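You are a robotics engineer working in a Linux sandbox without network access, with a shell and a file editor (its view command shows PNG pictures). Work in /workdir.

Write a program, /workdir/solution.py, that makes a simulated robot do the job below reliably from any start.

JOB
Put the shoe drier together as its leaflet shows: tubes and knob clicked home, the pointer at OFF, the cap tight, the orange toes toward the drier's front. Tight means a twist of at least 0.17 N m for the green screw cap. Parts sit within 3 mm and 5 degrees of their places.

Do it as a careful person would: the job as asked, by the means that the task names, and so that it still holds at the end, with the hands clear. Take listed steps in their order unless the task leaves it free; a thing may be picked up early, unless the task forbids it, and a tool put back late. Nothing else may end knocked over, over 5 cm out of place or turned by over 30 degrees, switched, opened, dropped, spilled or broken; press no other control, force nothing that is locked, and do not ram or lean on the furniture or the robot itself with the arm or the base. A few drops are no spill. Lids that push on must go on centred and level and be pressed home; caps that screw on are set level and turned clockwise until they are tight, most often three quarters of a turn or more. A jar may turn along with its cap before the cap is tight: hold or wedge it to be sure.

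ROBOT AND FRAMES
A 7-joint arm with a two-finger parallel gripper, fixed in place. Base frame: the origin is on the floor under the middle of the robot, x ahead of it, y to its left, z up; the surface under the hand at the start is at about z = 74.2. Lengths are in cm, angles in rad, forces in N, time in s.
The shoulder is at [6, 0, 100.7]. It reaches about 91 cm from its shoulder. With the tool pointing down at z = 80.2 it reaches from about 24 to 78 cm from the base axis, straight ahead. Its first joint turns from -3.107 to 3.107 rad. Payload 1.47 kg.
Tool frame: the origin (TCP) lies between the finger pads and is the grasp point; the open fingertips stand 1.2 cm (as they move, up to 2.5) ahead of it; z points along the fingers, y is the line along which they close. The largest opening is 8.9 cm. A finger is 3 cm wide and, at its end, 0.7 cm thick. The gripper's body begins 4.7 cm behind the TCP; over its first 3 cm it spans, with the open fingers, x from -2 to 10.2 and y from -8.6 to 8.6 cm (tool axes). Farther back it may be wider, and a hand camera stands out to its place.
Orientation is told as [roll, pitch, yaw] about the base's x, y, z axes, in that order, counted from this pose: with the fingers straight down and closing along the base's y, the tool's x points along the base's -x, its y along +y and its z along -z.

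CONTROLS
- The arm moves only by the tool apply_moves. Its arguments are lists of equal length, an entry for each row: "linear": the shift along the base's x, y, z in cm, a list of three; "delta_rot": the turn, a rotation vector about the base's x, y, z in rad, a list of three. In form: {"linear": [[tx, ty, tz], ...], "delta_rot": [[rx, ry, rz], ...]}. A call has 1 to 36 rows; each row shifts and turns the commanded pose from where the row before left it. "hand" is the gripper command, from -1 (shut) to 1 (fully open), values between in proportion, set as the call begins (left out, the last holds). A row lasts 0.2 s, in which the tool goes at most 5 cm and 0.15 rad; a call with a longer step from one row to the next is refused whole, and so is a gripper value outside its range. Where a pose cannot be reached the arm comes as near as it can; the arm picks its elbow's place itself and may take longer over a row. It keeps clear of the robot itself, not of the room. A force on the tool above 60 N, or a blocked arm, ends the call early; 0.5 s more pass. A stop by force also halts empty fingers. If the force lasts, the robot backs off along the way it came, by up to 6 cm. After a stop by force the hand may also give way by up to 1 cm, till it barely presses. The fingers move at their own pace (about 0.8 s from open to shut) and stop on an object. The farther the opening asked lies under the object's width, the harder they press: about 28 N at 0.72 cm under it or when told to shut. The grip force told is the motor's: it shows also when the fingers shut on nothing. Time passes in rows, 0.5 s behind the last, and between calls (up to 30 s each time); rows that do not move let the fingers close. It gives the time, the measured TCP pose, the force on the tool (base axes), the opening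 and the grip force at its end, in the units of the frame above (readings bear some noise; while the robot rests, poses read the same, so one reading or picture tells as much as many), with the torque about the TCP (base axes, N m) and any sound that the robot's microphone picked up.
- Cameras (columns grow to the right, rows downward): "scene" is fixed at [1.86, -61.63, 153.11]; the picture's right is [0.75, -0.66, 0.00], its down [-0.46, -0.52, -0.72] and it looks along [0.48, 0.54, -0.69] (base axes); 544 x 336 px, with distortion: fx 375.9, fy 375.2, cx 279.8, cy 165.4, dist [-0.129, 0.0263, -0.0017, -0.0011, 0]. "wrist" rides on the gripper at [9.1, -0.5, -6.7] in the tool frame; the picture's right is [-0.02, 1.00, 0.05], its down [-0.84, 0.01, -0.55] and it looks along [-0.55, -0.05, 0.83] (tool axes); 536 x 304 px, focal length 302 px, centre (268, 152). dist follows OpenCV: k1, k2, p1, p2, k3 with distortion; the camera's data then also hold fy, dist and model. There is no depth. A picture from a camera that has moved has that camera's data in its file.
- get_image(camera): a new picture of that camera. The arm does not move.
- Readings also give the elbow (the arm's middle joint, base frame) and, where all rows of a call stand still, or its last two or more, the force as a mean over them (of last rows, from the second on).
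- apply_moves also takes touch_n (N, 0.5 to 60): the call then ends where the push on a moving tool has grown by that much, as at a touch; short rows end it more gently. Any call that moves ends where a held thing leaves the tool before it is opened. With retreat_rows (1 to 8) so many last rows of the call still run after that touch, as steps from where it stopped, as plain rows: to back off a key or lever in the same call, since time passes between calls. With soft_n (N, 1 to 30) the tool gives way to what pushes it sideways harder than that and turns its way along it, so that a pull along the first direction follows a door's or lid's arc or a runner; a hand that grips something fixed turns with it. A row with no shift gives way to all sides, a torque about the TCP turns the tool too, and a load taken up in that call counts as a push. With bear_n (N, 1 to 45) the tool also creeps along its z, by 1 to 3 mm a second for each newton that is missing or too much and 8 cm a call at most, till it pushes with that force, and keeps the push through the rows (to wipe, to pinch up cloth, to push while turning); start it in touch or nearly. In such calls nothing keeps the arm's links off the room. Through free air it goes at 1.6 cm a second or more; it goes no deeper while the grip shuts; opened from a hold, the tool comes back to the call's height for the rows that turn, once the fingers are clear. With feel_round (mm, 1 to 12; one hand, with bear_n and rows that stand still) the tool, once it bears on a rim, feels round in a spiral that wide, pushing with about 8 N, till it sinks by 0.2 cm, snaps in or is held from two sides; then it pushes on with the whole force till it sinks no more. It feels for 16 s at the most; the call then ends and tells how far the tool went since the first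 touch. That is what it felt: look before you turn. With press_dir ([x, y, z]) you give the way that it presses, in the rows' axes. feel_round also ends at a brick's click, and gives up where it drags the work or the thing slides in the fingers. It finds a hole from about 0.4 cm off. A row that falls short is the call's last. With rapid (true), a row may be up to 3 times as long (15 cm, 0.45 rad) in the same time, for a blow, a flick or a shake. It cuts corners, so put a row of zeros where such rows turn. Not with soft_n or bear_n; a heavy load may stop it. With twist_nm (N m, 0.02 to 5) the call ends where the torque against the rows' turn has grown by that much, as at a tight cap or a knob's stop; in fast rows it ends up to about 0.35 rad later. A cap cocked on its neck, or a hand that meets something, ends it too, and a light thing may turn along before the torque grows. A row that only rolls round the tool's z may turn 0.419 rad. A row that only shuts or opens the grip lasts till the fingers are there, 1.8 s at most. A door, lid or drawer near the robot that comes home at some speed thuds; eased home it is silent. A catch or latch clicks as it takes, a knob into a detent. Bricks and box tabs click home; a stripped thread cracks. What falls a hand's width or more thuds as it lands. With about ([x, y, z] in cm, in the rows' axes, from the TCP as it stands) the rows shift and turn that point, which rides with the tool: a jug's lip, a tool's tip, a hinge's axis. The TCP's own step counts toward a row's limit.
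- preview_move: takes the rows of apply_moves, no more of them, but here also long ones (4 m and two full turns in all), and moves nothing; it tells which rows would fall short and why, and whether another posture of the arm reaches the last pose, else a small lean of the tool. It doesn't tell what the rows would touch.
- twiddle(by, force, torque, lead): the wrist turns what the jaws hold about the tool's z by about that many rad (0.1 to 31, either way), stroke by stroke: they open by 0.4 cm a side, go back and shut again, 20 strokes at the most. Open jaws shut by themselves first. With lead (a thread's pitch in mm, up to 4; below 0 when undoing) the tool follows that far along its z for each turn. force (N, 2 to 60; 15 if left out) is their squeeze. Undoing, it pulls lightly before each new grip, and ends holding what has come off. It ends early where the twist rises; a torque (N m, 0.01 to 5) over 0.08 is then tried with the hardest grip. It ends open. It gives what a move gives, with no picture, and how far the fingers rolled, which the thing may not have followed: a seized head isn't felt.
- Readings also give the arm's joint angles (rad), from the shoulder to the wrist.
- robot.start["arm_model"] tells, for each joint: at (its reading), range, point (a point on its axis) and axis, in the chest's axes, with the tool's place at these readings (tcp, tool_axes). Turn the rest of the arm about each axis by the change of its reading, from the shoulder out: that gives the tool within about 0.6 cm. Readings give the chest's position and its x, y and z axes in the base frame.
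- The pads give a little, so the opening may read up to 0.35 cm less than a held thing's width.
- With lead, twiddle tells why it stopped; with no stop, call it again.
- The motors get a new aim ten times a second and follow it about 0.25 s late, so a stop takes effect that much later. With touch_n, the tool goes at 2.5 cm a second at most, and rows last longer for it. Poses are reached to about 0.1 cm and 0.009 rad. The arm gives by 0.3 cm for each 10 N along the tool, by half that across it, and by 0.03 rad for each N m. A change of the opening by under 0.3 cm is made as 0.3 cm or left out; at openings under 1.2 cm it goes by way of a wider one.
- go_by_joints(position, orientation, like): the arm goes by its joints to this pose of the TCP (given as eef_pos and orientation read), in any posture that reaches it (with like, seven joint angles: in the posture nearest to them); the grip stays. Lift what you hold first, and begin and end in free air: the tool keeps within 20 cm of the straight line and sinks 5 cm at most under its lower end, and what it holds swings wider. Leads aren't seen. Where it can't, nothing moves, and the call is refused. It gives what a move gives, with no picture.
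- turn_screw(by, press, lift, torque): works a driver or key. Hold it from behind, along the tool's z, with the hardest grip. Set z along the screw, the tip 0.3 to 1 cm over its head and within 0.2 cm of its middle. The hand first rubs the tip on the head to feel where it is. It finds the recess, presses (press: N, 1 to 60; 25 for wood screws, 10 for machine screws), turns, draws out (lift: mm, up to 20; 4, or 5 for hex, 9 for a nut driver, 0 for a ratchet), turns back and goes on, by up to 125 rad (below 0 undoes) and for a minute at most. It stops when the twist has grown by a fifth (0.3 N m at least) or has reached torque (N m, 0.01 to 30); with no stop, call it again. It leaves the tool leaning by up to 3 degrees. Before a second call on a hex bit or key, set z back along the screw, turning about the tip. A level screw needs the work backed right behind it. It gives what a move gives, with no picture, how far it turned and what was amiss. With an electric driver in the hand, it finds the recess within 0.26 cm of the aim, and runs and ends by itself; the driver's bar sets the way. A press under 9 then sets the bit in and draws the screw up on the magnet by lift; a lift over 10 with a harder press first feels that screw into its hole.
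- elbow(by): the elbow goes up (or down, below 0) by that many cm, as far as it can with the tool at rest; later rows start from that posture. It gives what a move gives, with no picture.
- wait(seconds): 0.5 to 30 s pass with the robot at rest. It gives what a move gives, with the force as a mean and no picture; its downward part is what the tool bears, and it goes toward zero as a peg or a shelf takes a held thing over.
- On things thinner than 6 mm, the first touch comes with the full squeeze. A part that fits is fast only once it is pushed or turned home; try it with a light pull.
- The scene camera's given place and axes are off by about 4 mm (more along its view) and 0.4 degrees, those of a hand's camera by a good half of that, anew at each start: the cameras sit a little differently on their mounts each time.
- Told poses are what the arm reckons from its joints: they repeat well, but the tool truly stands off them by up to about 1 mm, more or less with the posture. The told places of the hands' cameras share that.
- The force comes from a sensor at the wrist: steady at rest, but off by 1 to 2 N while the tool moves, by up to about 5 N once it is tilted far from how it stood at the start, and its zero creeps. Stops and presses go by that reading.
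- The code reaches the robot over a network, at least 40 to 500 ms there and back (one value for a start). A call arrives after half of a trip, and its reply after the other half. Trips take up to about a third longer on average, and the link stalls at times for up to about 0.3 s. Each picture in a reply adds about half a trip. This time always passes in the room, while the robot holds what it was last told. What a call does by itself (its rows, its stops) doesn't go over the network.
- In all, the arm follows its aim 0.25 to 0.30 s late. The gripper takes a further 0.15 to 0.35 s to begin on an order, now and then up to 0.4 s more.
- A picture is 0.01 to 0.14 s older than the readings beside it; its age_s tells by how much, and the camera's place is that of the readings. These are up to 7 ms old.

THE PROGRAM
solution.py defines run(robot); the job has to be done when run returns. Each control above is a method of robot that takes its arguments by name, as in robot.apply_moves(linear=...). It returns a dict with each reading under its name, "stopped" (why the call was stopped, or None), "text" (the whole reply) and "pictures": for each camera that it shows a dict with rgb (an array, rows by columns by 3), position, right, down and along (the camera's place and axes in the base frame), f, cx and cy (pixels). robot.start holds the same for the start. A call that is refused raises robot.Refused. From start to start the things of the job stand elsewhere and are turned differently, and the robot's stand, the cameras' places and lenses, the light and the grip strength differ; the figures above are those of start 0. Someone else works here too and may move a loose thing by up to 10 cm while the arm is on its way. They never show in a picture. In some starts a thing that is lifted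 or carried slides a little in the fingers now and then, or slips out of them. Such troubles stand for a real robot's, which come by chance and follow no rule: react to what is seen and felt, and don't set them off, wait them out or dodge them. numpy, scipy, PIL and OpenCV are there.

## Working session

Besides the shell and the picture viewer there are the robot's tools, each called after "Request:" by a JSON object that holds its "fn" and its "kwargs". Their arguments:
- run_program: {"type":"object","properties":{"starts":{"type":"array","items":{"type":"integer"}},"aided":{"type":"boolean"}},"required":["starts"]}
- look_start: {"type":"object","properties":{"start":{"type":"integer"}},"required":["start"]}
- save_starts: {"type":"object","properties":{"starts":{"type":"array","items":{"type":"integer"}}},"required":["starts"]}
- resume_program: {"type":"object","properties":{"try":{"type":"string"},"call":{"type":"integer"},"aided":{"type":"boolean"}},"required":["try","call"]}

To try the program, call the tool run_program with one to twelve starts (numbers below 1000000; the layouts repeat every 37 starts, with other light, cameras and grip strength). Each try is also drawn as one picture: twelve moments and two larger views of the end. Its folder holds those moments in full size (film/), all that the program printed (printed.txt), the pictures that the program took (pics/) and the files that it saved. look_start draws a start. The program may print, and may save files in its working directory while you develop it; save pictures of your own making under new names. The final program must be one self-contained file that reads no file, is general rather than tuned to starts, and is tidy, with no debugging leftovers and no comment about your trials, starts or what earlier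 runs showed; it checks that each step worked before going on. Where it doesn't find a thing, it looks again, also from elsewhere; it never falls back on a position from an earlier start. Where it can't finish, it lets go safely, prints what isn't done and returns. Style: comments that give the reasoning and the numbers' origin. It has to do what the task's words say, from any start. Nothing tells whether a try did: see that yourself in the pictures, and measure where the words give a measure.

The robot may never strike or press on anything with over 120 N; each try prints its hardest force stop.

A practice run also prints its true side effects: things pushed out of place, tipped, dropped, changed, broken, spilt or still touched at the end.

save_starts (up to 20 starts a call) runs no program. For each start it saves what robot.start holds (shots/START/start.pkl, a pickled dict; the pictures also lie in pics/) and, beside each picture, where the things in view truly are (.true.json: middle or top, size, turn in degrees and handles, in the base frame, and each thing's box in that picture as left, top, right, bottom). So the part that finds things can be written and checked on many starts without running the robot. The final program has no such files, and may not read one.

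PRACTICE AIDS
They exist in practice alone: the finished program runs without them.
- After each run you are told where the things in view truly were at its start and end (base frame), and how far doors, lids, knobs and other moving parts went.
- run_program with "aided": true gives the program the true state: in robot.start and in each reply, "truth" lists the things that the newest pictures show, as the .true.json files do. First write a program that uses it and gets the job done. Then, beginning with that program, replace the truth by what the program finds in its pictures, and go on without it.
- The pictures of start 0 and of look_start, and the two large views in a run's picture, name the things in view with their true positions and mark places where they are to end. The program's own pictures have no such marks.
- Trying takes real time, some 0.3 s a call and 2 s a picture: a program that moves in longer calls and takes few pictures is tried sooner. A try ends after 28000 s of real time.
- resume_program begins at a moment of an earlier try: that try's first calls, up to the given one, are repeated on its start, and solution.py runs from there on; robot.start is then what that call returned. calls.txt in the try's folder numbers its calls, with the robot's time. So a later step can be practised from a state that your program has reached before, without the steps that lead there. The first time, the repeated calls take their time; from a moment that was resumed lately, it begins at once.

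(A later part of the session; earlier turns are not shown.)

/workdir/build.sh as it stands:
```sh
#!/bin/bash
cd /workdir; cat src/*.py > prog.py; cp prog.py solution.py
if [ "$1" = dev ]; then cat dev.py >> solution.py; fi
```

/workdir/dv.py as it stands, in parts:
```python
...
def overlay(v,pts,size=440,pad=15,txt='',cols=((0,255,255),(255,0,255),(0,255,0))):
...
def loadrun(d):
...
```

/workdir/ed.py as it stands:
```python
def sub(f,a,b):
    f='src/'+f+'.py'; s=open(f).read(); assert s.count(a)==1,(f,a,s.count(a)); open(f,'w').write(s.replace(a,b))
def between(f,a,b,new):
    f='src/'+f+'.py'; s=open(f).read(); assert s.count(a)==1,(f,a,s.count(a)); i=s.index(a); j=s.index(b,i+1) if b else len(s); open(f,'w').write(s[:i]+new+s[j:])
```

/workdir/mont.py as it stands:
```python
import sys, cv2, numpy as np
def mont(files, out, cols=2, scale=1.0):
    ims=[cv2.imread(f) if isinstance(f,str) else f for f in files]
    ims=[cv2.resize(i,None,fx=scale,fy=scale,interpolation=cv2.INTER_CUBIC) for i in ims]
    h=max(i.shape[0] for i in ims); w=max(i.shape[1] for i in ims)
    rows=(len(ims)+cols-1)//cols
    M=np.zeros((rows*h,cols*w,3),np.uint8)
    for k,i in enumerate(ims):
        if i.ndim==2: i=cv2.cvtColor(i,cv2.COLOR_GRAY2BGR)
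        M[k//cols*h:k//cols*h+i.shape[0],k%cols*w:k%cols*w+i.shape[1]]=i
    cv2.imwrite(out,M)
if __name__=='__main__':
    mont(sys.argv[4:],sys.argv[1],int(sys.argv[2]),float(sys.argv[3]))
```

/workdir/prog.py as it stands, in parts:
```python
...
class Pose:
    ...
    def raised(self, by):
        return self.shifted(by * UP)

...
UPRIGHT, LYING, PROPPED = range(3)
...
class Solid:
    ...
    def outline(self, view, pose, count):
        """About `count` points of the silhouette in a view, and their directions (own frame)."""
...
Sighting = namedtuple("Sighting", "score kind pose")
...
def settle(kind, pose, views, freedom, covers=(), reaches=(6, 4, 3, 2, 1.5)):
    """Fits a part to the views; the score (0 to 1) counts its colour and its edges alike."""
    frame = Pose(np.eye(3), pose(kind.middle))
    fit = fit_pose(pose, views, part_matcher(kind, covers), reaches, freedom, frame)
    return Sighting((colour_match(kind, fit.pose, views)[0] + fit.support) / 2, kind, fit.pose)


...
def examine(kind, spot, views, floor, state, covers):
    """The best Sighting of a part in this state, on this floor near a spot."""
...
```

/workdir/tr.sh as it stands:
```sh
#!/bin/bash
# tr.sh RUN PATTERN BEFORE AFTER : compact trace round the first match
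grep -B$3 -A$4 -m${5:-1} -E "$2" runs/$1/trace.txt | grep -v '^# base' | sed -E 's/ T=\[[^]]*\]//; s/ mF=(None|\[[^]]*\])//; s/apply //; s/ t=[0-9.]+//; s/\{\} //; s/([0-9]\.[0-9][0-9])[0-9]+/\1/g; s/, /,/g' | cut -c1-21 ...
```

```bash
cd /workdir; ./tr.sh 017_start33 "SETUPFAIL" 9 2; echo; ./tr.sh 017_start29 "SETUPFAIL the part" 8 1; echo;  ./tr.sh 017_start29 "grip -1" 5 1; cat dv.py; cat t11.py
```

```text
  88 {'hand': 0.38} p=[44.59,34.32,80.9] o=[-0.01,1.10,-1.53] F=[0.8,-1.2,0.1] w=6.16 j7=-2.61 ez=125.2  
  89 look[30]
# refit orange nozzle 0.79 [0.01 0.07 0.   ]
  90 go_by p=[44.59,34.33,77.75] o=[-0.01,1.10,-1.53] F=[0.9,-1.0,0.1] w=6.16 j7=-2.69 ez=123.5  
  91 {'hand': 0.38} p=[44.57,34.33,77.77] o=[-0.01,1.10,-1.53] F=[1.1,-0.8,0.2] w=6.16 j7=-2.69 ez=123.5  
  92 look[31]
# refit orange nozzle 0.83 [0.01  0.07 0.   ]
  93 p=[44.48,35.32,77.31] o=[-0.01,1.10,-1.52] F=[1.0,-1.1,0.1] w=6.16 j7=-2.69 ez=123.09  
  94 {'touch_n': 6} p=[44.35,37.89,76.15] o=[-0.01,1.09,-1.53] F=[-0.2,-0.9,2.3] w=6.16 j7=-2.70 ez=122.2 stopped in row 9: the force on the tool changed by as much as was asked; the commanded pose now lies on 
# SETUPFAIL the fingers met something on their way to it
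  95 p=[44.49,34.91,77.47] o=[-0.01,1.10,-1.52] F=[0.6,-1.0,0.3] w=6.16 j7=-2.69 ez=123.31  
  96 go_by p=[44.49,34.83,89.52] o=[-0.01,1.10,-1.52] F=[0.9,-1.0,0.1] w=6.16 j7=-2.40 ez=128.41  

  99 p=[-5.07,55.27,79.24] o=[0.00,1.01,-0.51] F=[-0.4,0.1,-0.5] w=6.59 j7=-2.53 ez=123.49  
  100 {'touch_n': 6} p=[-7.41,56.62,77.53] o=[0.00,1.01,-0.51] F=[-0.4,0.0,-0.2] w=6.59 j7=-2.55 ez=121.98  
  101 {'hand': -1.0} p=[-7.42,56.58,77.55] o=[0.01,1.01,-0.50] F=[-0.3,-0.3,-0.3] w=4.35 j7=-2.55 ez=122.0  
# grip -0.00
  102 p=[-7.42,56.61,80.6] o=[0.01,1.01,-0.50] F=[-0.4,0.0,-1.3] w=4.35 j7=-2.48 ez=123.59  
  103 go_by p=[-7.42,56.57,92.28] o=[0.01,1.02,-0.50] F=[-0.3,0.1,-0.8] w=4.35 j7=-2.18 ez=127.8  
# REFUSED go_by_joints it found no way there; nothing moved {'position': [18.24,30.13,92.28],'orientation': [-2.22e-16,-1.12,2.05],'like': [0.54,-0.45,0.0,2.90,1.31,1.19,0.75]}
  104 go_by p=[-5.49,56.08,92.65] o=[-0.08,0.98,-0.67] F=[0.9,0.0,2.5] w=2.6 j7=-2.08 ez=128.29 the held thing left the tool; the commanded pose is now the measured one ['heard: thud']
# SETUPFAIL the part slipped out of the fingers
  105 {'hand': -1.0} p=[-5.73,56.06,92.46] o=[-0.09,0.98,-0.67] F=[-0.4,-0.1,-0.2] w=0.0 j7=-2.08 ez=128.31  

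  146 look[48]
# refit orange nozzle 0.89 [-0.07  0.09  0.   ]
  147 p=[42.59,7.36,82.28] o=[-0.00,0.78,-0.04] F=[-0.2,0.3,-0.6] w=6.76 j7=-2.80 ez=122.4  
  148 {'touch_n': 6} p=[37.85,7.62,77.52] o=[-0.00,0.78,-0.04] F=[-0.1,0.1,-0.5] w=6.76 j7=-2.80 ez=122.8  
  149 {'hand': -1.0} p=[37.86,7.62,77.54] o=[-0.00,0.78,-0.04] F=[0.0,0.7,1.8] w=3.16 j7=-2.80 ez=122.8  
# grip -1.03
# SETUPFAIL the fingers did not close on it as planned
from prog import *
import pickle,glob,time,json,sys
from mont import mont
np.set_printoptions(precision=3,suppress=True,linewidth=200)
def overlay(v,pts,size=440,pad=15,txt='',cols=((0,255,255),(255,0,255),(0,255,0))):
    if not isinstance(pts,list): pts=[pts]
    U=[v.project(p) for p in pts]; u=np.concatenate(U).clip(0,[535,303]); lo=np.maximum(u.min(0).astype(int)-pad,0); hi=u.max(0).astype(int)+pad
    im=v.raw[lo[1]:hi[1],lo[0]:hi[0],::-1]; z=size/max(im.shape)
    im=cv2.resize(im,None,fx=z,fy=z,interpolation=cv2.INTER_CUBIC)
    for u,c in zip(U,cols):
        for q in (u-lo+.5)*z-.5: cv2.circle(im,(int(q[0]*16),int(q[1]*16)),12,c,-1,cv2.LINE_AA,4)
    cv2.putText(im,txt,(3,14),0,.5,(0,0,255),1)
    return im
def load(f):
    L=pickle.load(open(f,'rb')); lens=Lens(); e,R,t,k=pickle.load(open(f[:-7]+'cal.pkl','rb')); lens.error=e
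    V=[View(p,lens,tool_pose(r),r['gripper_width']) for _,p,r,_ in L]
    balance(V,Pose(R,t),k)
    T={}
    for l in L:
        for x in l[3]: T[x['name'],tuple(x['centre'])]=x
    return V,lens,Pose(R,t),k,list(T.values())
NAMES={'cedar scent block':'cedar','air filter':'filter','black timer knob':'knob','green screw cap':'cap','short air tube':'short tube','long air tube':'long tube','blue glove nozzle':'blue nozzle','orange shoe nozzle':'orange nozzle'}
def truepose(t,k):
    R=rot_z(np.radians(t['yaw'])); c=np.r_[t['centre'][:2],t['foot_top_z'][0]]
    if 'orange' in t['name']: c+=R@[0,1.25*k,0]
    return Pose(R,c)
class Rec: pass
def loadrun(d):
    L=pickle.load(open(f'runs/{d}/log.pkl','rb')); lens=Lens(); e=[l['lens'] for l in L if l['lens']][-1]; lens.error,lens.gain=e; out=[]
    k=[l['base'][2] for l in L if l['base']][-1]; K={n:Kind(n,k) for n in SECTIONS}
    for i,l in enumerate(L):
        r=Rec(); p=dict(l['pic']); p['rgb']=cv2.imdecode(p['rgb'],1); r.i=i; r.n=l['n']; r.k=k; r.K=K; r.reading=l['reading']; r.truth=l['truth']
        r.v=View(p,Lens()) if p['rgb'].shape[0]==336 else View(p,lens,camera_pose(p)@camera_pose(L[0]['pic']).inverse()@tool_pose(L[0]['reading']),l['reading']['gripper_width'])
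        r.held=l['held'] and Part(K[l['held'][0]],Pose(*l['held'][1:])); r.base=l['base'] and Pose(*l['base'][:2]); r.parts=[Part(K[n],Pose(R,t)) for n,R,t in l['parts'] or []]
        out.append(r)
    return out
def rebuild(d,sel,upset=(),R=None):
    R=R or loadrun(d); rs=R[sel]; r=rs[-1]; r=r if r.base else [x for x in R if x.base][0]; b=Bench(r.base,r.k)
    for s in STEPS:
        if any(k.name==s.name and norm(r.base.local(p.t)[:2]-np.array(s.place)*r.k)<0.5 for k,p in r.parts): b.fitted[s]=s.home
    V=[x.v for x in rs if x.v.tool is not None]
    b.find_parts(V,[s for s in STEPS if s not in b.fitted],set(upset)); b.map_clutter(V)
    a=Arm.__new__(Arm); a.eye=R[0].v; a.mount=a.eye.tool.inverse()@a.eye.told; a.joints=np.array(rs[-1].reading['joint angles'])
    return b,a,V
def planview(b,z=5,lo=(-10,-60),hi=(100,90)):
    im=np.zeros((int((hi[1]-lo[1])*z),int((hi[0]-lo[0])*z),3),np.uint8); o=b.obstacles()
    for p,be in sorted(zip(o.points.tolist(),o.berth),key=lambda t:t[0][2]):
        h=int(60+(p[2]-b.table)*6.5); cv2.circle(im,(int((p[0]-lo[0])*z),int((p[1]-lo[1])*z)),3 if be else 1,(0,h//2,h) if be else (h,h,0),-1)
    return im
from dv import *
R=loadrun(sys.argv[1])
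ims=[]
for i in map(int,sys.argv[2:]):
    im=R[i].v.raw[...,::-1].copy(); cv2.putText(im,str(i),(3,16),0,.6,(0,0,255),2); ims.append(im)
mont(ims,'v/a.png',3,1.0)
```

```bash
cd /workdir && cat src/10_geometry.py src/20_shapes.py
```

```text
import itertools
import math
import re
from collections import namedtuple

import cv2
import numpy as np
from scipy import ndimage
from scipy.spatial import ConvexHull, cKDTree
from scipy.spatial.transform import Rotation
from scipy.stats import theilslopes

cv2.setNumThreads(1)  # processor time passes in the room, so idle worker threads only cost


class Trouble(Exception):
    """A step did not work; the text says what was seen or felt."""


# ---------------------------------------------------------------------------------------------
# Geometry (cm, rad)
# ---------------------------------------------------------------------------------------------

UP = np.array([0.0, 0.0, 1.0])
TOOL_DOWN = np.diag([-1.0, 1.0, -1.0])  # the tool's axes at roll = pitch = yaw = 0


def rot_z(angle):
    c, s = math.cos(angle), math.sin(angle)
    return np.array([[c, -s, 0.0], [s, c, 0.0], [0.0, 0.0, 1.0]])


def rot_y(angle):
    c, s = math.cos(angle), math.sin(angle)
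    return np.array([[c, 0.0, s], [0.0, 1.0, 0.0], [-s, 0.0, c]])


def rot(vector):
    return cv2.Rodrigues(np.asarray(vector, float))[0]


def rot_vector(matrix):
    return Rotation.from_matrix(matrix).as_rotvec()


def norm(v):
    return np.linalg.norm(v, axis=-1)


def unit(v):
    return v / np.maximum(norm(v), 1e-9)[..., None]


def wrap(angle):
    return (angle + math.pi) % (2 * math.pi) - math.pi


class Pose:
    """A rigid frame: the columns of R are its axes, t is its origin."""

    def __init__(self, R, t):
        self.R, self.t = np.asarray(R, float), np.asarray(t, float)

    def __matmul__(self, other):
        return Pose(self.R @ other.R, self.R @ other.t + self.t)

    def __call__(self, points):
        return np.asarray(points) @ self.R.T + self.t

    def local(self, points):
        return (np.asarray(points) - self.t) @ self.R

    def inverse(self):
        return Pose(self.R.T, -self.t @ self.R)

    def shifted(self, by):
        return Pose(self.R, self.t + by)

    def raised(self, by):
        return self.shifted(by * UP)

    def backed(self, by):
        return self.shifted(-by * self.R[:, 2])

    def turned(self, vector, pivot):
        turn = rot(vector)
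        return Pose(turn @ self.R, turn @ (self.t - pivot) + pivot)

    @property
    def yaw(self):
        return math.atan2(self.R[1, 0], self.R[0, 0])

    @property
    def tilt(self):
        return math.acos(min(1.0, max(-1.0, self.R[2, 2])))


# ---------------------------------------------------------------------------------------------
# The kit. All sizes were measured in hand-camera pictures and hold for scale 1; the whole kit
# is a few percent larger or smaller together, and that one factor is measured on the base.
# ---------------------------------------------------------------------------------------------

# The base's frame lies in the middle of its top face; -y is the front (the printed side).
BASE_HALF, BASE_CORNER, BASE_HEIGHT = (12.02, 7.01), 1.63, 6.0
FRONT_SOCKETS = [(-9.2, -3.0), (9.2, -3.0)]
BACK_SOCKETS = [(-5.6, 4.0), (5.6, 4.0)]
SOCKET_HALF, SOCKET_CORNER = (1.70, 1.30), 0.45
SLOT, SLOT_HALF = (0.0, 4.0), (0.59, 2.29)
NECK, NECK_BORE, NECK_RADIUS, NECK_HEIGHT = (-2.9, -3.2), 1.3, 1.7, 0.8
SHAFT, SHAFT_HEIGHT = (2.9, -3.2), 1.1
INSERT_TOP, POCKET_FLOOR = 2.0, 0.8  # the packing inserts, over the table
SPIGOT = 1.6                         # length of a tube's narrow upper end, which takes a nozzle


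def tube_sections(length):
    step = length - SPIGOT
    return [(0, 1.6, 1.2, 0, 0.4), (0.2, 1.7, 1.3, 0, 0.5), (step, 1.7, 1.3, 0, 0.5), (step + 0.01, 1.38, 0.98, 0, 0.33),
            (length - 0.2, 1.38, 0.98, 0, 0.33), (length, 1.28, 0.88, 0, 0.23)]


def round_sections(*rings):
    return [(z, r, r, 0, r) for z, r in rings]


# Each part is a stack of rounded rectangles (height, half x, half y, shift in y, corner radius)
# over the middle of its foot. The orange toe points along -y, the knob's pointer along +y.
SECTIONS = {
    "cedar": round_sections((0, 1.29), (3.45, 1.29), (3.6, 1.17)),
    "filter": [(0, 0.59, 2.3, 0, 0.03), (4.4, 0.59, 2.3, 0, 0.03),
               (4.41, 0.58, 1.31, 0, 0.1), (6.07, 0.58, 1.31, 0, 0.1)],
    "knob": round_sections((0, 1.56), (1.77, 1.45)),
    "cap": round_sections((0, 2.14), (2.65, 2.14), (2.8, 2.0)),
    "short tube": tube_sections(9.0),
    "long tube": tube_sections(14.0),
    "blue nozzle": [(0, 1.85, 1.45, 0, 0.6), (1.9, 1.85, 1.46, 0, 0.6), (3.0, 1.96, 0.78, 0, 0.55),
                    (5.46, 2.11, 0.67, 0, 0.55), (7.0, 1.81, 0.58, 0, 0.5), (7.75, 1.1, 0.47, 0, 0.3)],
    "orange nozzle": [(0, 1.85, 1.46, 0, 0.6), (1.93, 1.82, 1.48, 0, 0.55), (4.22, 2.01, 1.43, -0.34, 1.0),
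                      (5.98, 2.24, 1.16, -1.25, 0.92), (7.4, 2.1, 0.91, -2.39, 0.72),
                      (8.27, 1.54, 0.54, -3.44, 0.53)],
}
COLOUR = {"cedar": "wood", "filter": "grey", "knob": "dark", "cap": "green", "short tube": "dark",
          "long tube": "dark", "blue nozzle": "blue", "orange nozzle": "orange"}
ROUND = ("cedar", "knob", "cap")
SNAPPING = ("knob", "short tube", "long tube")
UPRIGHT, LYING, PROPPED = range(3)

# The leaflet's steps, in its order. The heights are those of the part's foot over the base's top: where it
# stands if set down a little off its seat (the cap: on the cedar block), where it meets the seat's mouth,
# where it stops when merely set in, and where it is when it is home.
Step = namedtuple("Step", "name place rim mouth stop home")
STEPS = ([Step("cedar", NECK, NECK_HEIGHT, NECK_HEIGHT, -1.4, -1.4), Step("filter", SLOT, 0.0, 0.0, -4.0, -4.0),
          Step("knob", SHAFT, SHAFT_HEIGHT, SHAFT_HEIGHT, 0.2, 0.05), Step("cap", NECK, 2.2, NECK_HEIGHT, 0.48, 0.0)]
         + [Step("short tube", place, 0.0, 0.0, -2.25, -2.4) for place in FRONT_SOCKETS]
         + [Step("long tube", place, 0.0, 0.0, -2.25, -2.4) for place in BACK_SOCKETS]
         + [Step("blue nozzle", place, 6.6, 6.6, 5.0, 5.0) for place in FRONT_SOCKETS]
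         + [Step("orange nozzle", place, 11.6, 11.6, 10.0, 10.0) for place in BACK_SOCKETS])


def rounded_rectangle(half_x, half_y, radius, per_corner=4):
    """Its outline, counter-clockwise."""
    radius = min(radius, half_x - 1e-3, half_y - 1e-3)
    arc = np.linspace(0, math.pi / 2, per_corner)
    return np.concatenate([
        np.c_[sx * (half_x - radius) + radius * np.cos(arc + i * math.pi / 2),
              sy * (half_y - radius) + radius * np.sin(arc + i * math.pi / 2)]
        for i, (sx, sy) in enumerate([(1, 1), (-1, 1), (-1, -1), (1, -1)])])


def along_segments(starts, ends, lengths, spacing):
    """Evenly spread points on a set of segments, with each one's direction."""
    total = np.cumsum(lengths)
    at = np.arange(spacing / 2, total[-1], spacing)
    k = np.searchsorted(total, at)
    part = 1 - (total[k] - at) / lengths[k]
    return starts[k] + part[:, None] * (ends - starts)[k], unit(ends - starts)[k]


def rim(centre, z, half, radius, spacing=0.25):
    """Points and directions round a level rounded rectangle."""
    corners = rounded_rectangle(*half, radius, 8) + centre
    corners = np.c_[corners, np.full(len(corners), z)]
    following = np.roll(corners, -1, 0)
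    return along_segments(corners, following, norm(following - corners), spacing)


class Solid:
    """A closed triangle mesh through a stack of sections."""

    def __init__(self, sections, scale=1.0, per_corner=4, colour="pale"):
        self.sections, self.colour = np.array(sections, float) * scale, colour
        n = 4 * per_corner
        self.rings = np.array([np.c_[rounded_rectangle(hx, hy, r, per_corner) + [0, y], np.full(n, z)]
                               for z, hx, hy, y, r in self.sections])
        self.vertices = self.rings.reshape(-1, 3)
        self.height = self.sections[-1, 0]
        top = len(self.vertices) - n
        faces = []
        for low, i in itertools.product(range(0, top, n), range(n)):
            a, b = low + i, low + (i + 1) % n
            faces += [(a, b, b + n), (a, b + n, a + n)]
        for i in range(1, n - 1):
            faces += [(0, i + 1, i), (top, top + i, top + i + 1)]
        owner = {(f[i], f[(i + 1) % 3]): k for k, f in enumerate(faces) for i in range(3)}
        self.faces = np.array(faces)
        self.edges = np.array([(a, b, k, owner[b, a]) for (a, b), k in owner.items()])
        self.skin = np.concatenate([rim((0, y), z, (hx, hy), r, 0.6)[0] for z, hx, hy, y, r in self.slices(0.6)])
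        self.middle = self.skin.mean(0)
        self.box = np.array([[self.vertices.min(0), self.vertices.max(0)]])

    def slices(self, spacing):
        levels = self.sections[:, 0]
        z = np.linspace(levels[0], levels[-1], 2 + int((levels[-1] - levels[0]) / spacing))
        return np.array([np.interp(z, levels, column) for column in self.sections.T]).T

    def paint(self, mask, pixels):
        """Fills the silhouette in, given the vertices' pixels: each storey of the stack is convex."""
        rings = np.round(np.clip(pixels, -4000, 4000) * 16).astype(np.int32).reshape(len(self.rings), -1, 2)
        for low, high in zip(rings, rings[1:]):
            cv2.fillConvexPoly(mask, cv2.convexHull(np.r_[low, high]), 1, cv2.LINE_8, 4)

    def outline(self, view, pose, count):
        """About `count` points of the silhouette in a view, and their directions (own frame)."""
        px = view.project(pose(self.vertices))
        a, b = (px[self.faces[:, i]] - px[self.faces[:, 0]] for i in (1, 2))
        facing = a[:, 0] * b[:, 1] < a[:, 1] * b[:, 0]
        first, second = self.edges[facing[self.edges[:, 2]] & ~facing[self.edges[:, 3]], :2].T
        lengths = norm(px[second] - px[first]) + 1e-9
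        points, directions = along_segments(self.vertices[first], self.vertices[second], lengths,
                                            lengths.sum() / count)
        # Folds that lie inside the silhouette are dropped: just outside them is still the part.
        low, zoom = px.min(0), 190 / np.ptp(px, axis=0).max()
        mask = np.zeros((200, 200), np.uint8)
        self.paint(mask, (px - low) * zoom + 5)
        at, outward = view.project_edges(pose, points, directions)
        column, row = np.round((at - low) * zoom + 5 + 2 * outward).astype(int).clip(0, 199).T
        outer = mask[row, column] == 0
        return points[outer], directions[outer]


class Kind(Solid):
    """One kind of part, at this start's scale, less the lowest `hidden` cm."""

    def __init__(self, name, scale, hidden=0.0):
        sections = np.array(SECTIONS[name])
        cut = [np.interp(hidden, sections[:, 0], column) for column in sections.T]
        super().__init__([cut, *sections[sections[:, 0] > hidden]], scale, 8 if name in ROUND else 4, COLOUR[name])
        self.name, self.round = name, name in ROUND
        self.two_way = name not in ("knob", "orange nozzle")  # also right when turned by half a turn
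        self.twins = np.radians(range(0, 360, 30 if self.round else 180 if self.two_way else 360))  # same shape

    def resting(self, turn):
        """The pose in which, turned like this, it touches z = 0 with its middle over the origin."""
        return Pose(turn, -np.r_[(turn @ self.middle)[:2], (self.vertices @ turn[2]).min()])

    def attitudes(self, state):
        """Its resting poses, but for their yaw, if it is UPRIGHT, LYING on any other face, or PROPPED up."""
        if state == UPRIGHT:
            return [self.resting(np.eye(3))]
        if state == LYING:
            planes = ConvexHull(self.vertices - self.middle).equations
            downs = [plane[:3] for plane in sorted(planes, key=lambda p: -p[3])
                     if (planes[:, :3] @ (-plane[3] * plane[:3]) + planes[:, 3]).max() < 1e-3]
        else:
            downs = [-(rot_z(side) @ rot_y(tilt))[:, 2] for side in np.radians(range(0, 360, 90))
                     for tilt in np.radians([30, 60, 120, 150])]
        known, poses = [-UP], []
        for down in downs:
            down = np.array([norm(down[:2]), 0, down[2]]) if self.round else down
            if all(rot_z(turn) @ down @ other < 0.9 for other in known for turn in self.twins):
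                axis = np.cross(down, -UP)
                known.append(down)
                poses.append(self.resting(rot(unit(axis + [1e-6, 0, 0]) * math.atan2(norm(axis), -down[2]))))
        return poses


def base_rims():
    """The base's sharp edges: points, directions, and +1 where it is brighter outside the rim."""
    rims = [(rim(c, 0, SOCKET_HALF, SOCKET_CORNER), 1) for c in FRONT_SOCKETS + BACK_SOCKETS]
    rims += [(rim(SLOT, 0, SLOT_HALF, 0.02), 1), (rim(NECK, NECK_HEIGHT, (NECK_BORE,) * 2, NECK_BORE), 1),
             (rim(NECK, NECK_HEIGHT, (NECK_RADIUS,) * 2, NECK_RADIUS), -1)]
    return (np.concatenate([r[0] for r, _ in rims]), np.concatenate([r[1] for r, _ in rims]),
            np.concatenate([np.full(len(r[0]), sign) for r, sign in rims]))


BASE_RIMS = base_rims()
# The body stands on low feet, and its edges are rounded: (height, by how much it is narrower there).
BASE_SECTIONS = [(z, BASE_HALF[0] - less, BASE_HALF[1] - less, 0, BASE_CORNER - less)
                 for z, less in [(-5.6, 0.12), (-5.5, 0), (-0.37, 0), (-0.11, 0.11), (0, 0.36)]]
# The leaflet is an A3 board that leans back by 0.5 rad, over the middle of its lower edge.
LEAFLET = Solid([(0, 21.1, 0.15, 0.15, 0.05), (26.2, 21.1, 0.15, 14.45, 0.05)])
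```

```bash
cd /workdir && cat src/50_finding.py
```

```text
# ---------------------------------------------------------------------------------------------
# Finding the parts, and what else stands on the table
# ---------------------------------------------------------------------------------------------

Sighting = namedtuple("Sighting", "score kind pose")
CONFIRMED = 0.6  # share of a large model's edges that show; over 0.75 at the right pose, under 0.45 elsewhere
TALLEST = 30.0   # cm; the leaflet stands 27 high and a detergent bottle 28


def balance(views, base, scale):
    """Takes the blank strip along the middle of the base's top as white."""
    strip = base(scale * np.array([(x, y, 0) for x in range(-10, 11) for y in (0.3, 1.2)]))
    whites = [np.median(sample(view.rgb, view.project(strip)[None])[0], axis=0)
              for view in views if view.shows(view.project(strip)).mean() > 0.8]
    views[0].lens.gain = np.median([white.mean() / white for white in whites], axis=0).astype(np.float32)
    for view in views:
        view.correct()


def stencil(kind, pose, view):
    """The silhouette and a 4 px band round it, as two small masks, with the place of their corner."""
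    pixels = view.project(pose(kind.vertices)).clip(-200, 800)
    corner = np.floor(pixels.min(0)) - 6
    inside = np.zeros((np.ptp(pixels, axis=0)[::-1] + 14).astype(int), np.uint8)
    kind.paint(inside, pixels - corner)
    band = cv2.dilate(inside, cv2.getStructuringElement(cv2.MORPH_ELLIPSE, (9, 9))) - inside
    return inside.astype(np.float32), band.astype(np.float32), corner


def colour_match(kind, pose, views, shifts=np.zeros((1, 3))):
    """For each shift of the pose: how much more of the part's colour lies inside its silhouette than
    round it, as a mean over the views."""
    total, weight = np.zeros(len(shifts)), np.full(len(shifts), 1e-6)
    middle = pose(kind.middle)
    for view in views:
        inside, band, corner = stencil(kind, pose, view)
        moves = view.project(middle + shifts) - view.project(middle)
        low = np.floor(moves.min(0))
        size = (inside.shape[::-1] + moves.max(0) - low + 2).astype(int)
        crop = np.c_[np.eye(2), -(corner + low)]
        clear = cv2.warpAffine(view.clear, crop, tuple(size)).astype(np.float32)
        colour = cv2.warpAffine(view.colour(kind.colour), crop, tuple(size)) * clear
        (filled, seen), (spilt, seen_round) = (
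            [sample(cv2.matchTemplate(image, mask / mask.sum(), cv2.TM_CCORR), (moves - low)[None])[0]
             for image in (colour, clear)] for mask in (inside, band))
        total += seen ** 2 * (filled / np.maximum(seen, 0.05) - spilt / np.maximum(seen_round, 0.05))
        weight += seen ** 2
    return total / np.maximum(weight, 0.6 * min(2, len(views)))


def best_views(views, point, most=5):
    """The views that show a point and its surroundings, the most direct ones first."""
    around = point + 1.5 * np.array([(1, 0, 0), (-1, 0, 0), (0, 1, 0), (0, -1, 0), (0, 0, 1)])
    showing = [view for view in views if view.shows(view.project(around)).sum() >= 4]
    return sorted(showing, key=lambda view: norm(view.camera.local(point)[:2] * [1, 1.5]))[:most]


def settle(kind, pose, views, freedom, covers=(), reaches=(6, 4, 3, 2, 1.5)):
    """Fits a part to the views; the score (0 to 1) counts its colour and its edges alike."""
    frame = Pose(np.eye(3), pose(kind.middle))
    fit = fit_pose(pose, views, part_matcher(kind, covers), reaches, freedom, frame)
    return Sighting((colour_match(kind, fit.pose, views)[0] + fit.support) / 2, kind, fit.pose)


def colour_plan(views, colour, grid, z):
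    """The mean of a colour over the views, at the height z, and the number of views that show each cell."""
    total, count = np.zeros(grid.x.shape, np.float32), np.zeros(grid.x.shape, np.float32)
    for view in views:
        pixels = grid.pixels(view, z)
        seen = view.shows(pixels)
        total += seen * sample(view.colour(colour), pixels)
        count += seen
    return total / np.maximum(count, min(2, len(views))), count


def colour_spots(views, colour, grid, levels, most):
    """Places where the views agree on a part-sized patch of a colour, the clearest first."""
    spots = []
    for z in levels:
        plan = colour_plan(views, colour, grid, z)[0] ** 2
        patch = cv2.GaussianBlur(plan, (0, 0), 0.7 / grid.cell) - cv2.GaussianBlur(plan, (0, 0), 2.5 / grid.cell)
        peaks = (patch == ndimage.maximum_filter(patch, int(4 / grid.cell))) & (patch > 0.1)
        spots += [(patch[row, column], grid.point(row, column, z)) for row, column in np.argwhere(peaks)]
    chosen = []
    for _, spot in sorted(spots, key=lambda s: -s[0]):
        if len(chosen) < most and all(norm((spot - other)[:2]) > 2 for other in chosen):
            chosen.append(spot)
    return chosen


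def examine(kind, spot, views, floor, state, covers):
    """The best Sighting of a part in this state, on this floor near a spot."""
    views = best_views(views, spot)
    if len(views) < 2:  # a single view cannot tell a part from its picture on the leaflet
        return Sighting(0.0, kind, None)
    spread = 2.0 if state == UPRIGHT else max(2.0, 0.4 * kind.height)
    steps = np.linspace(-spread, spread, 2 * int(spread / 0.3) + 1)
    shifts = np.array(list(itertools.product(steps, steps, [0])))
    guesses = []
    for attitude in kind.attitudes(state):
        on_end = abs(attitude.R[2, 2]) > 0.99
        turn = 1 if on_end and kind.round else 180 if on_end and kind.two_way else 360
        tries = []
        for yaw in np.radians(np.arange(0, turn, 20 if on_end else 10)):
            pose = Pose(rot_z(yaw), np.r_[spot[:2], floor]) @ attitude
            scores = colour_match(kind, pose, views, shifts)
            tries.append((scores.max(), pose.shifted(shifts[scores.argmax()])))
        tries.sort(key=lambda t: -t[0])
        # The best yaw, and the best one well apart from it: the ends of a part are easily confused.
        guesses += tries[:1] + [t for t in tries if norm(rot_vector(t[1].R @ tries[0][1].R.T)) > 1][:1]
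    best = max(score for score, _ in guesses)
    freedom = (1, 1, 0.05, 0, 0, 0.3) if state == UPRIGHT else (1, 1, 0.5, 0.15, 0.15, 0.3)
    fits = [settle(kind, pose, views, freedom, covers) for score, pose in guesses if score > max(0.25, best - 0.12)]
    score, _, pose = max(fits, key=lambda s: s.score, default=Sighting(0.0, kind, None))
    return Sighting(score - 0.03 * state, kind, pose)  # a freer search always scores a little higher


def pointer_turn(knob, pose, views):
    """By how much the knob is turned from this pose, going by the white line on its top; None if none shows."""
    views = [view for view in views if view.shows(view.project(pose(knob.rings[-1] * [0.7, 0.7, 1]))).mean() > 0.6]
    if not views:
        return None
    across, along = knob.sections[-1, 1] * np.array(np.meshgrid(np.linspace(-0.3, 0.3, 31), np.linspace(0.3, 0.85, 14)))
    strip = np.dstack([across, along, np.full_like(across, knob.height)])

    def ridge(turn):
        """How much lighter than its sides a radial strip is. Logarithms make it the same in shade and in light."""
        points = pose(strip @ rot_z(turn).T)
        light = np.mean([np.log(sample(view.grey, view.project(points)) + 8) for view in views], axis=0)
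        return light - np.maximum(light[:, :1], light[:, -1:])

    turn = max(np.radians(range(-180, 180, 4)), key=lambda t: np.median(ridge(t)[:, 12:19].mean(1)))
    light = ridge(turn)
    peaks = light.max(1)
    if np.median(peaks) < 0.25:
        return None
    rows = peaks > 0.5 * np.median(peaks)
    weights = ramp(light[rows] / peaks[rows, None], 0.4, 0.8)
    # The line's own direction does not depend on where exactly the knob's middle is taken to be.
    return turn - math.atan(theilslopes(weights @ across[0] / weights.sum(1), along[rows, 0])[0])


def with_pointer(kind, pose, views):
    """The pose, turned so that a knob's pointer lies where it is seen."""
    turn = pointer_turn(kind, pose, views) if kind.name == "knob" else None
    return Pose(pose.R @ rot_z(turn or 0.0), pose.t)


def looks_like_top(kind, pose, views):
    """Above 0 if this end looks like the knob's or cap's top, below 0 if not, and 0 if no view faces it."""
    top = pose(kind.height * UP)
    views = [v for v in best_views(views, top) if unit(v.camera.t - top) @ pose.R[:, 2] > 0.3]
    if not views:
        return 0.0
    if kind.name == "knob":
        return -1.0 if pointer_turn(kind, pose, views) is None else 1.0
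    # The cap's top is as light as its rim, to within 15 %; its hollow is darker by half or more.
    angles = np.radians(np.arange(0, 360, 10))
    circle = kind.sections[0, 1] * np.c_[np.cos(angles), np.sin(angles)] @ pose.R[:, :2].T
    rings = top + np.array([0.25, 0.7, 0.88])[:, None, None] * circle
    lights = [sample(view.grey, view.project(rings)) + 1 for view in views]
    return 0.22 - np.median([np.abs(light[:2] / np.median(light[2]) - 1).mean() for light in lights])


def right_way_round(kind, pose, views):
    """A round part's outline is the same from both ends, so its top is told by its marks."""
    if kind.round:
        ends = [pose, pose.turned(math.pi * pose.R[:, 0], pose(kind.height / 2 * UP))]
        pose = max(ends, key=lambda end: end.tilt < 2.5 if kind.name == "cedar" else looks_like_top(kind, end, views))
    return with_pointer(kind, pose, views)


def disc(radius_cells):
    return cv2.getStructuringElement(cv2.MORPH_ELLIPSE, (2 * round(radius_cells) + 1,) * 2)


def cardboard_plan(views, grid, z):
    """The cells that lie on a wide sheet of cardboard: the packing inserts, with what stands in them."""
    plan = (colour_plan(views, "wood", grid, z)[0] > 0.55).astype(np.uint8)
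    plan = cv2.morphologyEx(plan, cv2.MORPH_OPEN, disc(0.5 / grid.cell))
    _, labels, stats, _ = cv2.connectedComponentsWithStats(plan, connectivity=4)
    sheets = np.zeros_like(plan)
    for label in np.flatnonzero(stats[1:, cv2.CC_STAT_AREA] * grid.cell ** 2 > 100) + 1:
        sheet = cv2.morphologyEx((labels == label).astype(np.uint8), cv2.MORPH_CLOSE, disc(6 / grid.cell))
        sheets |= cv2.morphologyEx(sheet, cv2.MORPH_OPEN, disc(3 / grid.cell))
    return sheets


def find_leaflet(views, grid, table):
    """The leaflet's pose, or None. Its foot is first looked for as a pale notch of its width in the mat."""
    plan = colour_plan(views, "pale", grid, table)[0] - colour_plan(views, "mat", grid, table)[0]
    cells = np.dstack(np.meshgrid(*[np.arange(-28, 28.1, grid.cell)] * 2))
    guesses = []
    for yaw in np.radians(range(-180, 1, 3)):  # it faces the robot
        across, behind = (cells @ rot_z(yaw)[:2, :2]).transpose(2, 0, 1)
        beyond = np.maximum(np.abs(across) - LEAFLET.sections[0, 1], -behind)
        inside, around = (behind < 8) & (beyond < 0), (behind < 8) & (beyond >= 0) & (beyond < 3)
        score = cv2.filter2D(plan, -1, inside / inside.sum() - around / around.sum())
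        for row, column in np.argwhere((score == ndimage.maximum_filter(score, 21)) & (score > 0.6)):
            guesses.append((score[row, column], Pose(rot_z(yaw), grid.point(row, column, table))))
    tried = []
    for _, guess in sorted(guesses, key=lambda g: -g[0]):
        if len(tried) < 8 and all(norm(guess.t - other.t) > 4 for other in tried):
            tried.append(guess)
            fit = fit_pose(guess, views, part_matcher(LEAFLET), (14, 10, 6, 4, 2, 1.5), (3, 3, 0, 0, 0, 0.05))
            if fit.support > CONFIRMED and fit.count > 100:
                return fit.pose
    return None


def strangeness(view):
    """For each pixel: -1 on wide blank ground, about 0 on what merely has the ground's colours, else +1."""
    grey = cv2.GaussianBlur(view.grey, (0, 0), 1.2)
    blank = cv2.morphologyEx(grey, cv2.MORPH_GRADIENT, disc(2)) < 0.1 * grey + 3
    coloured, pale = np.maximum(view.colour("mat"), view.colour("wood")) > 0.5, view.colour("pale") > 0.5
    # The stone top is as pale as the leaflet, but its blank patches are wider than any on the leaflet.
    ground = (cv2.dilate(cv2.erode(np.uint8(blank & coloured), disc(8)), disc(11)) & coloured
              | cv2.dilate(cv2.erode(np.uint8(blank & pale), disc(24)), disc(30)) & pale)
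    return np.select([ground > 0, coloured | pale & blank], [-1, -0.15], 1).astype(np.float32)


def skyline(views, grid, table, known):
    """For each cell, up to what height over the table something unknown may stand there.

    A view that sees the ground through a place votes for its being free, one that sees something
    strange votes against, and one that sees a known thing all but abstains. Things stand on the table,
    so the votes are added up from there, and the column ends where their sum is greatest.
    """
    mat = cv2.erode(np.uint8(colour_plan(views, "mat", grid, table)[0] > 0.6), disc(2))
    if mat.any():
        cv2.fillConvexPoly(mat, cv2.convexHull(cv2.findNonZero(mat)), 1)
    # Between the robot and the mat's edge the views show only the floor and the robot's own stand.
    worktop = (mat > 0) | (np.hypot(grid.x - SHOULDER[0], grid.y) > 38)
    heights = np.arange(0, TALLEST, 2.0)
    votes, seen = (np.zeros((len(heights), *grid.x.shape), np.float32) for _ in range(2))
    for view in views:
        ground = view.on_level(np.argwhere(view.grey >= 0)[:, ::-1], table)
        telling = view.without(known) & grid.value(worktop, ground).reshape(view.grey.shape)
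        vote = np.where(telling, strangeness(view), np.float32(-0.15)) * view.clear
        for level, height in enumerate(heights):
            pixels = grid.pixels(view, table + height)
            votes[level] += sample(vote, pixels)
            seen[level] += view.shows(pixels)
    total = ndimage.uniform_filter(votes + 0.02 * (seen == 0), (1, 3, 3)).cumsum(0)  # unseen counts as taken
    taken = (total.max(0) > 0.2) & worktop
    return ndimage.grey_opening(np.where(taken, heights[total.argmax(0)] + 1, 0), size=(3, 3))
```

```bash
cd /workdir && grep -nE "look\[|inspect|^# stock" runs/017_start33/trace.txt | awk '/inspect|stock/{print prev, substr($0,1,40)} {prev=$3}' | head -12; cat > t44.py <<'EOF'
from dv import *
R=loadrun('017_start33')
for r in R[60:]:
    for k,p in r.parts:
        if k.name=='filter' and p.tilt>.3 and r.i%4==0: print(r.i,p.R[2],p(k.vertices)[:,2].min()-(r.base.t[2]-6*r.k),p(k.middle), r.base.t[2]-6*r.k)
EOF
python3 t44.py
```

```text
look[20] 43:# stock [('long tube', [57.9, 18.1, 7
look[25] 74:# inspect [np.float64(0.8598274085796
look[29] 95:# inspect [np.float64(0.8258704719788
look[46] 144:# stock [('long tube', [49.6, -39.3,
look[51] 176:# inspect [np.float64(0.690448866469
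look[55] 197:# inspect [np.float64(0.694994551083
look[59] 218:# inspect [np.float64(0.676431736480
look[63] 239:# inspect [np.float64(0.707175640441
look[67] 260:# inspect [np.float64(0.706947690587
look[71] 281:# inspect [np.float64(0.654603121233
60 [-1.    -0.009 -0.03 ] -0.5873486573838704 [ 30.684 -13.093  73.192] 73.1400747174639
64 [-0.996  0.007 -0.094] -0.7973546851527828 [ 33.631 -13.069  73.177] 73.1400747174639
68 [-1.     0.015 -0.027] -0.5740883997516733 [ 30.777 -12.046  73.204] 73.1400747174639
```

```bash
cd /workdir && cat > /tmp/e.py <<'EOF'
from ed import *
between('50_finding','    freedom = (1, 1, 0.05, 0, 0, 0.3) if state == UPRIGHT','def pointer_turn','''    fits = [refine(kind, pose, views, floor, state, covers) for score, pose in guesses if score > max(0.25, best - 0.12)]
    score, _, pose = max(fits, key=lambda s: s.score, default=Sighting(0.0, kind, None))
    return Sighting(score - 0.03 * state, kind, pose)  # a freer search always scores a little higher


def refine(kind, guess, views, floor, state, covers):
    """The Sighting next to a guess. A fallen part may lean on something, so its height and tilt are left free."""
    flat, free = (1, 1, 0.05, 0, 0, 0.3), (1, 1, 0.5, 0.15, 0.15, 0.3)
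    sighting = settle(kind, guess, views, flat if state == UPRIGHT else free, covers)
    sunk = floor - sighting.pose(kind.vertices)[:, 2].min()
    if state == LYING and 0.15 < abs(sunk) < 0.9:  # less than a step between floors: its shadow has misled the fit
        again = [settle(kind, pose, views, flat, covers) for pose in (guess, sighting.pose.raised(sunk))]
        return max(again, key=lambda s: s.score)._replace(score=sighting.score)
    return sighting


''')
EOF
python3 /tmp/e.py; ./build.sh dev; cat > t44.py <<'EOF'
from dv import *
import prog
R=loadrun('017_start33')
_s=prog.settle
def s(k,p,v,f,*a):
    r=_s(k,p,v,f,*a); print('   ',f[2],round(r.score,2),r.pose.R[2],r.pose(k.middle),r.pose.R[:2,2]); return r
prog.settle=s
ims=[]
for i in (51,63,71):
    V=[r.v for r in R[i-3:i+1]]; r=R[i]; k=r.K['filter']; t=[t for t in r.truth if 'filter' in t['name']][0]; print(t['centre'],t['yaw'])
    g=examine(k,np.array(t['centre']),V,r.base.t[2]-6*r.k,LYING,[])
    if i==63: ims=[overlay(v,g.pose(k.outline(v,g.pose,80)[0]),300) for v in V]
mont(ims,'v/a.png',4,1.0)
EOF
python3 t44.py
```

```text
[37.4, -17.6, 73.7] 16.0
    0.5 0.69 [-0.999 -0.033 -0.035] [ 37.608 -17.591  73.151] [-0.958 -0.284]
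    0.05 0.87 [-1.  0.  0.] [ 37.672 -17.545  73.567] [-0.961 -0.276]
    0.05 0.83 [-0.999 -0.033 -0.035] [ 37.697 -17.531  73.672] [-0.96  -0.279]
[30.5, -13.2, 73.7] 16.0
    0.5 0.73 [-0.995  0.026 -0.098] [ 30.647 -13.062  73.177] [-0.955 -0.28 ]
    0.05 0.89 [-1.  0.  0.] [ 30.752 -13.041  73.578] [-0.96  -0.279]
    0.05 0.75 [-0.995  0.026 -0.098] [ 30.78  -13.034  73.85 ] [-0.956 -0.277]
[30.5, -12.1, 73.7] 16.0
    0.5 0.69 [-0.998  0.025 -0.058] [ 30.693 -12.065  73.191] [-0.96  -0.274]
    0.05 0.83 [-1.  0.  0.] [ 30.756 -12.056  73.579] [-0.961 -0.276]
    0.05 0.78 [-0.998  0.025 -0.058] [ 30.804 -12.044  73.74 ] [-0.959 -0.277]
```

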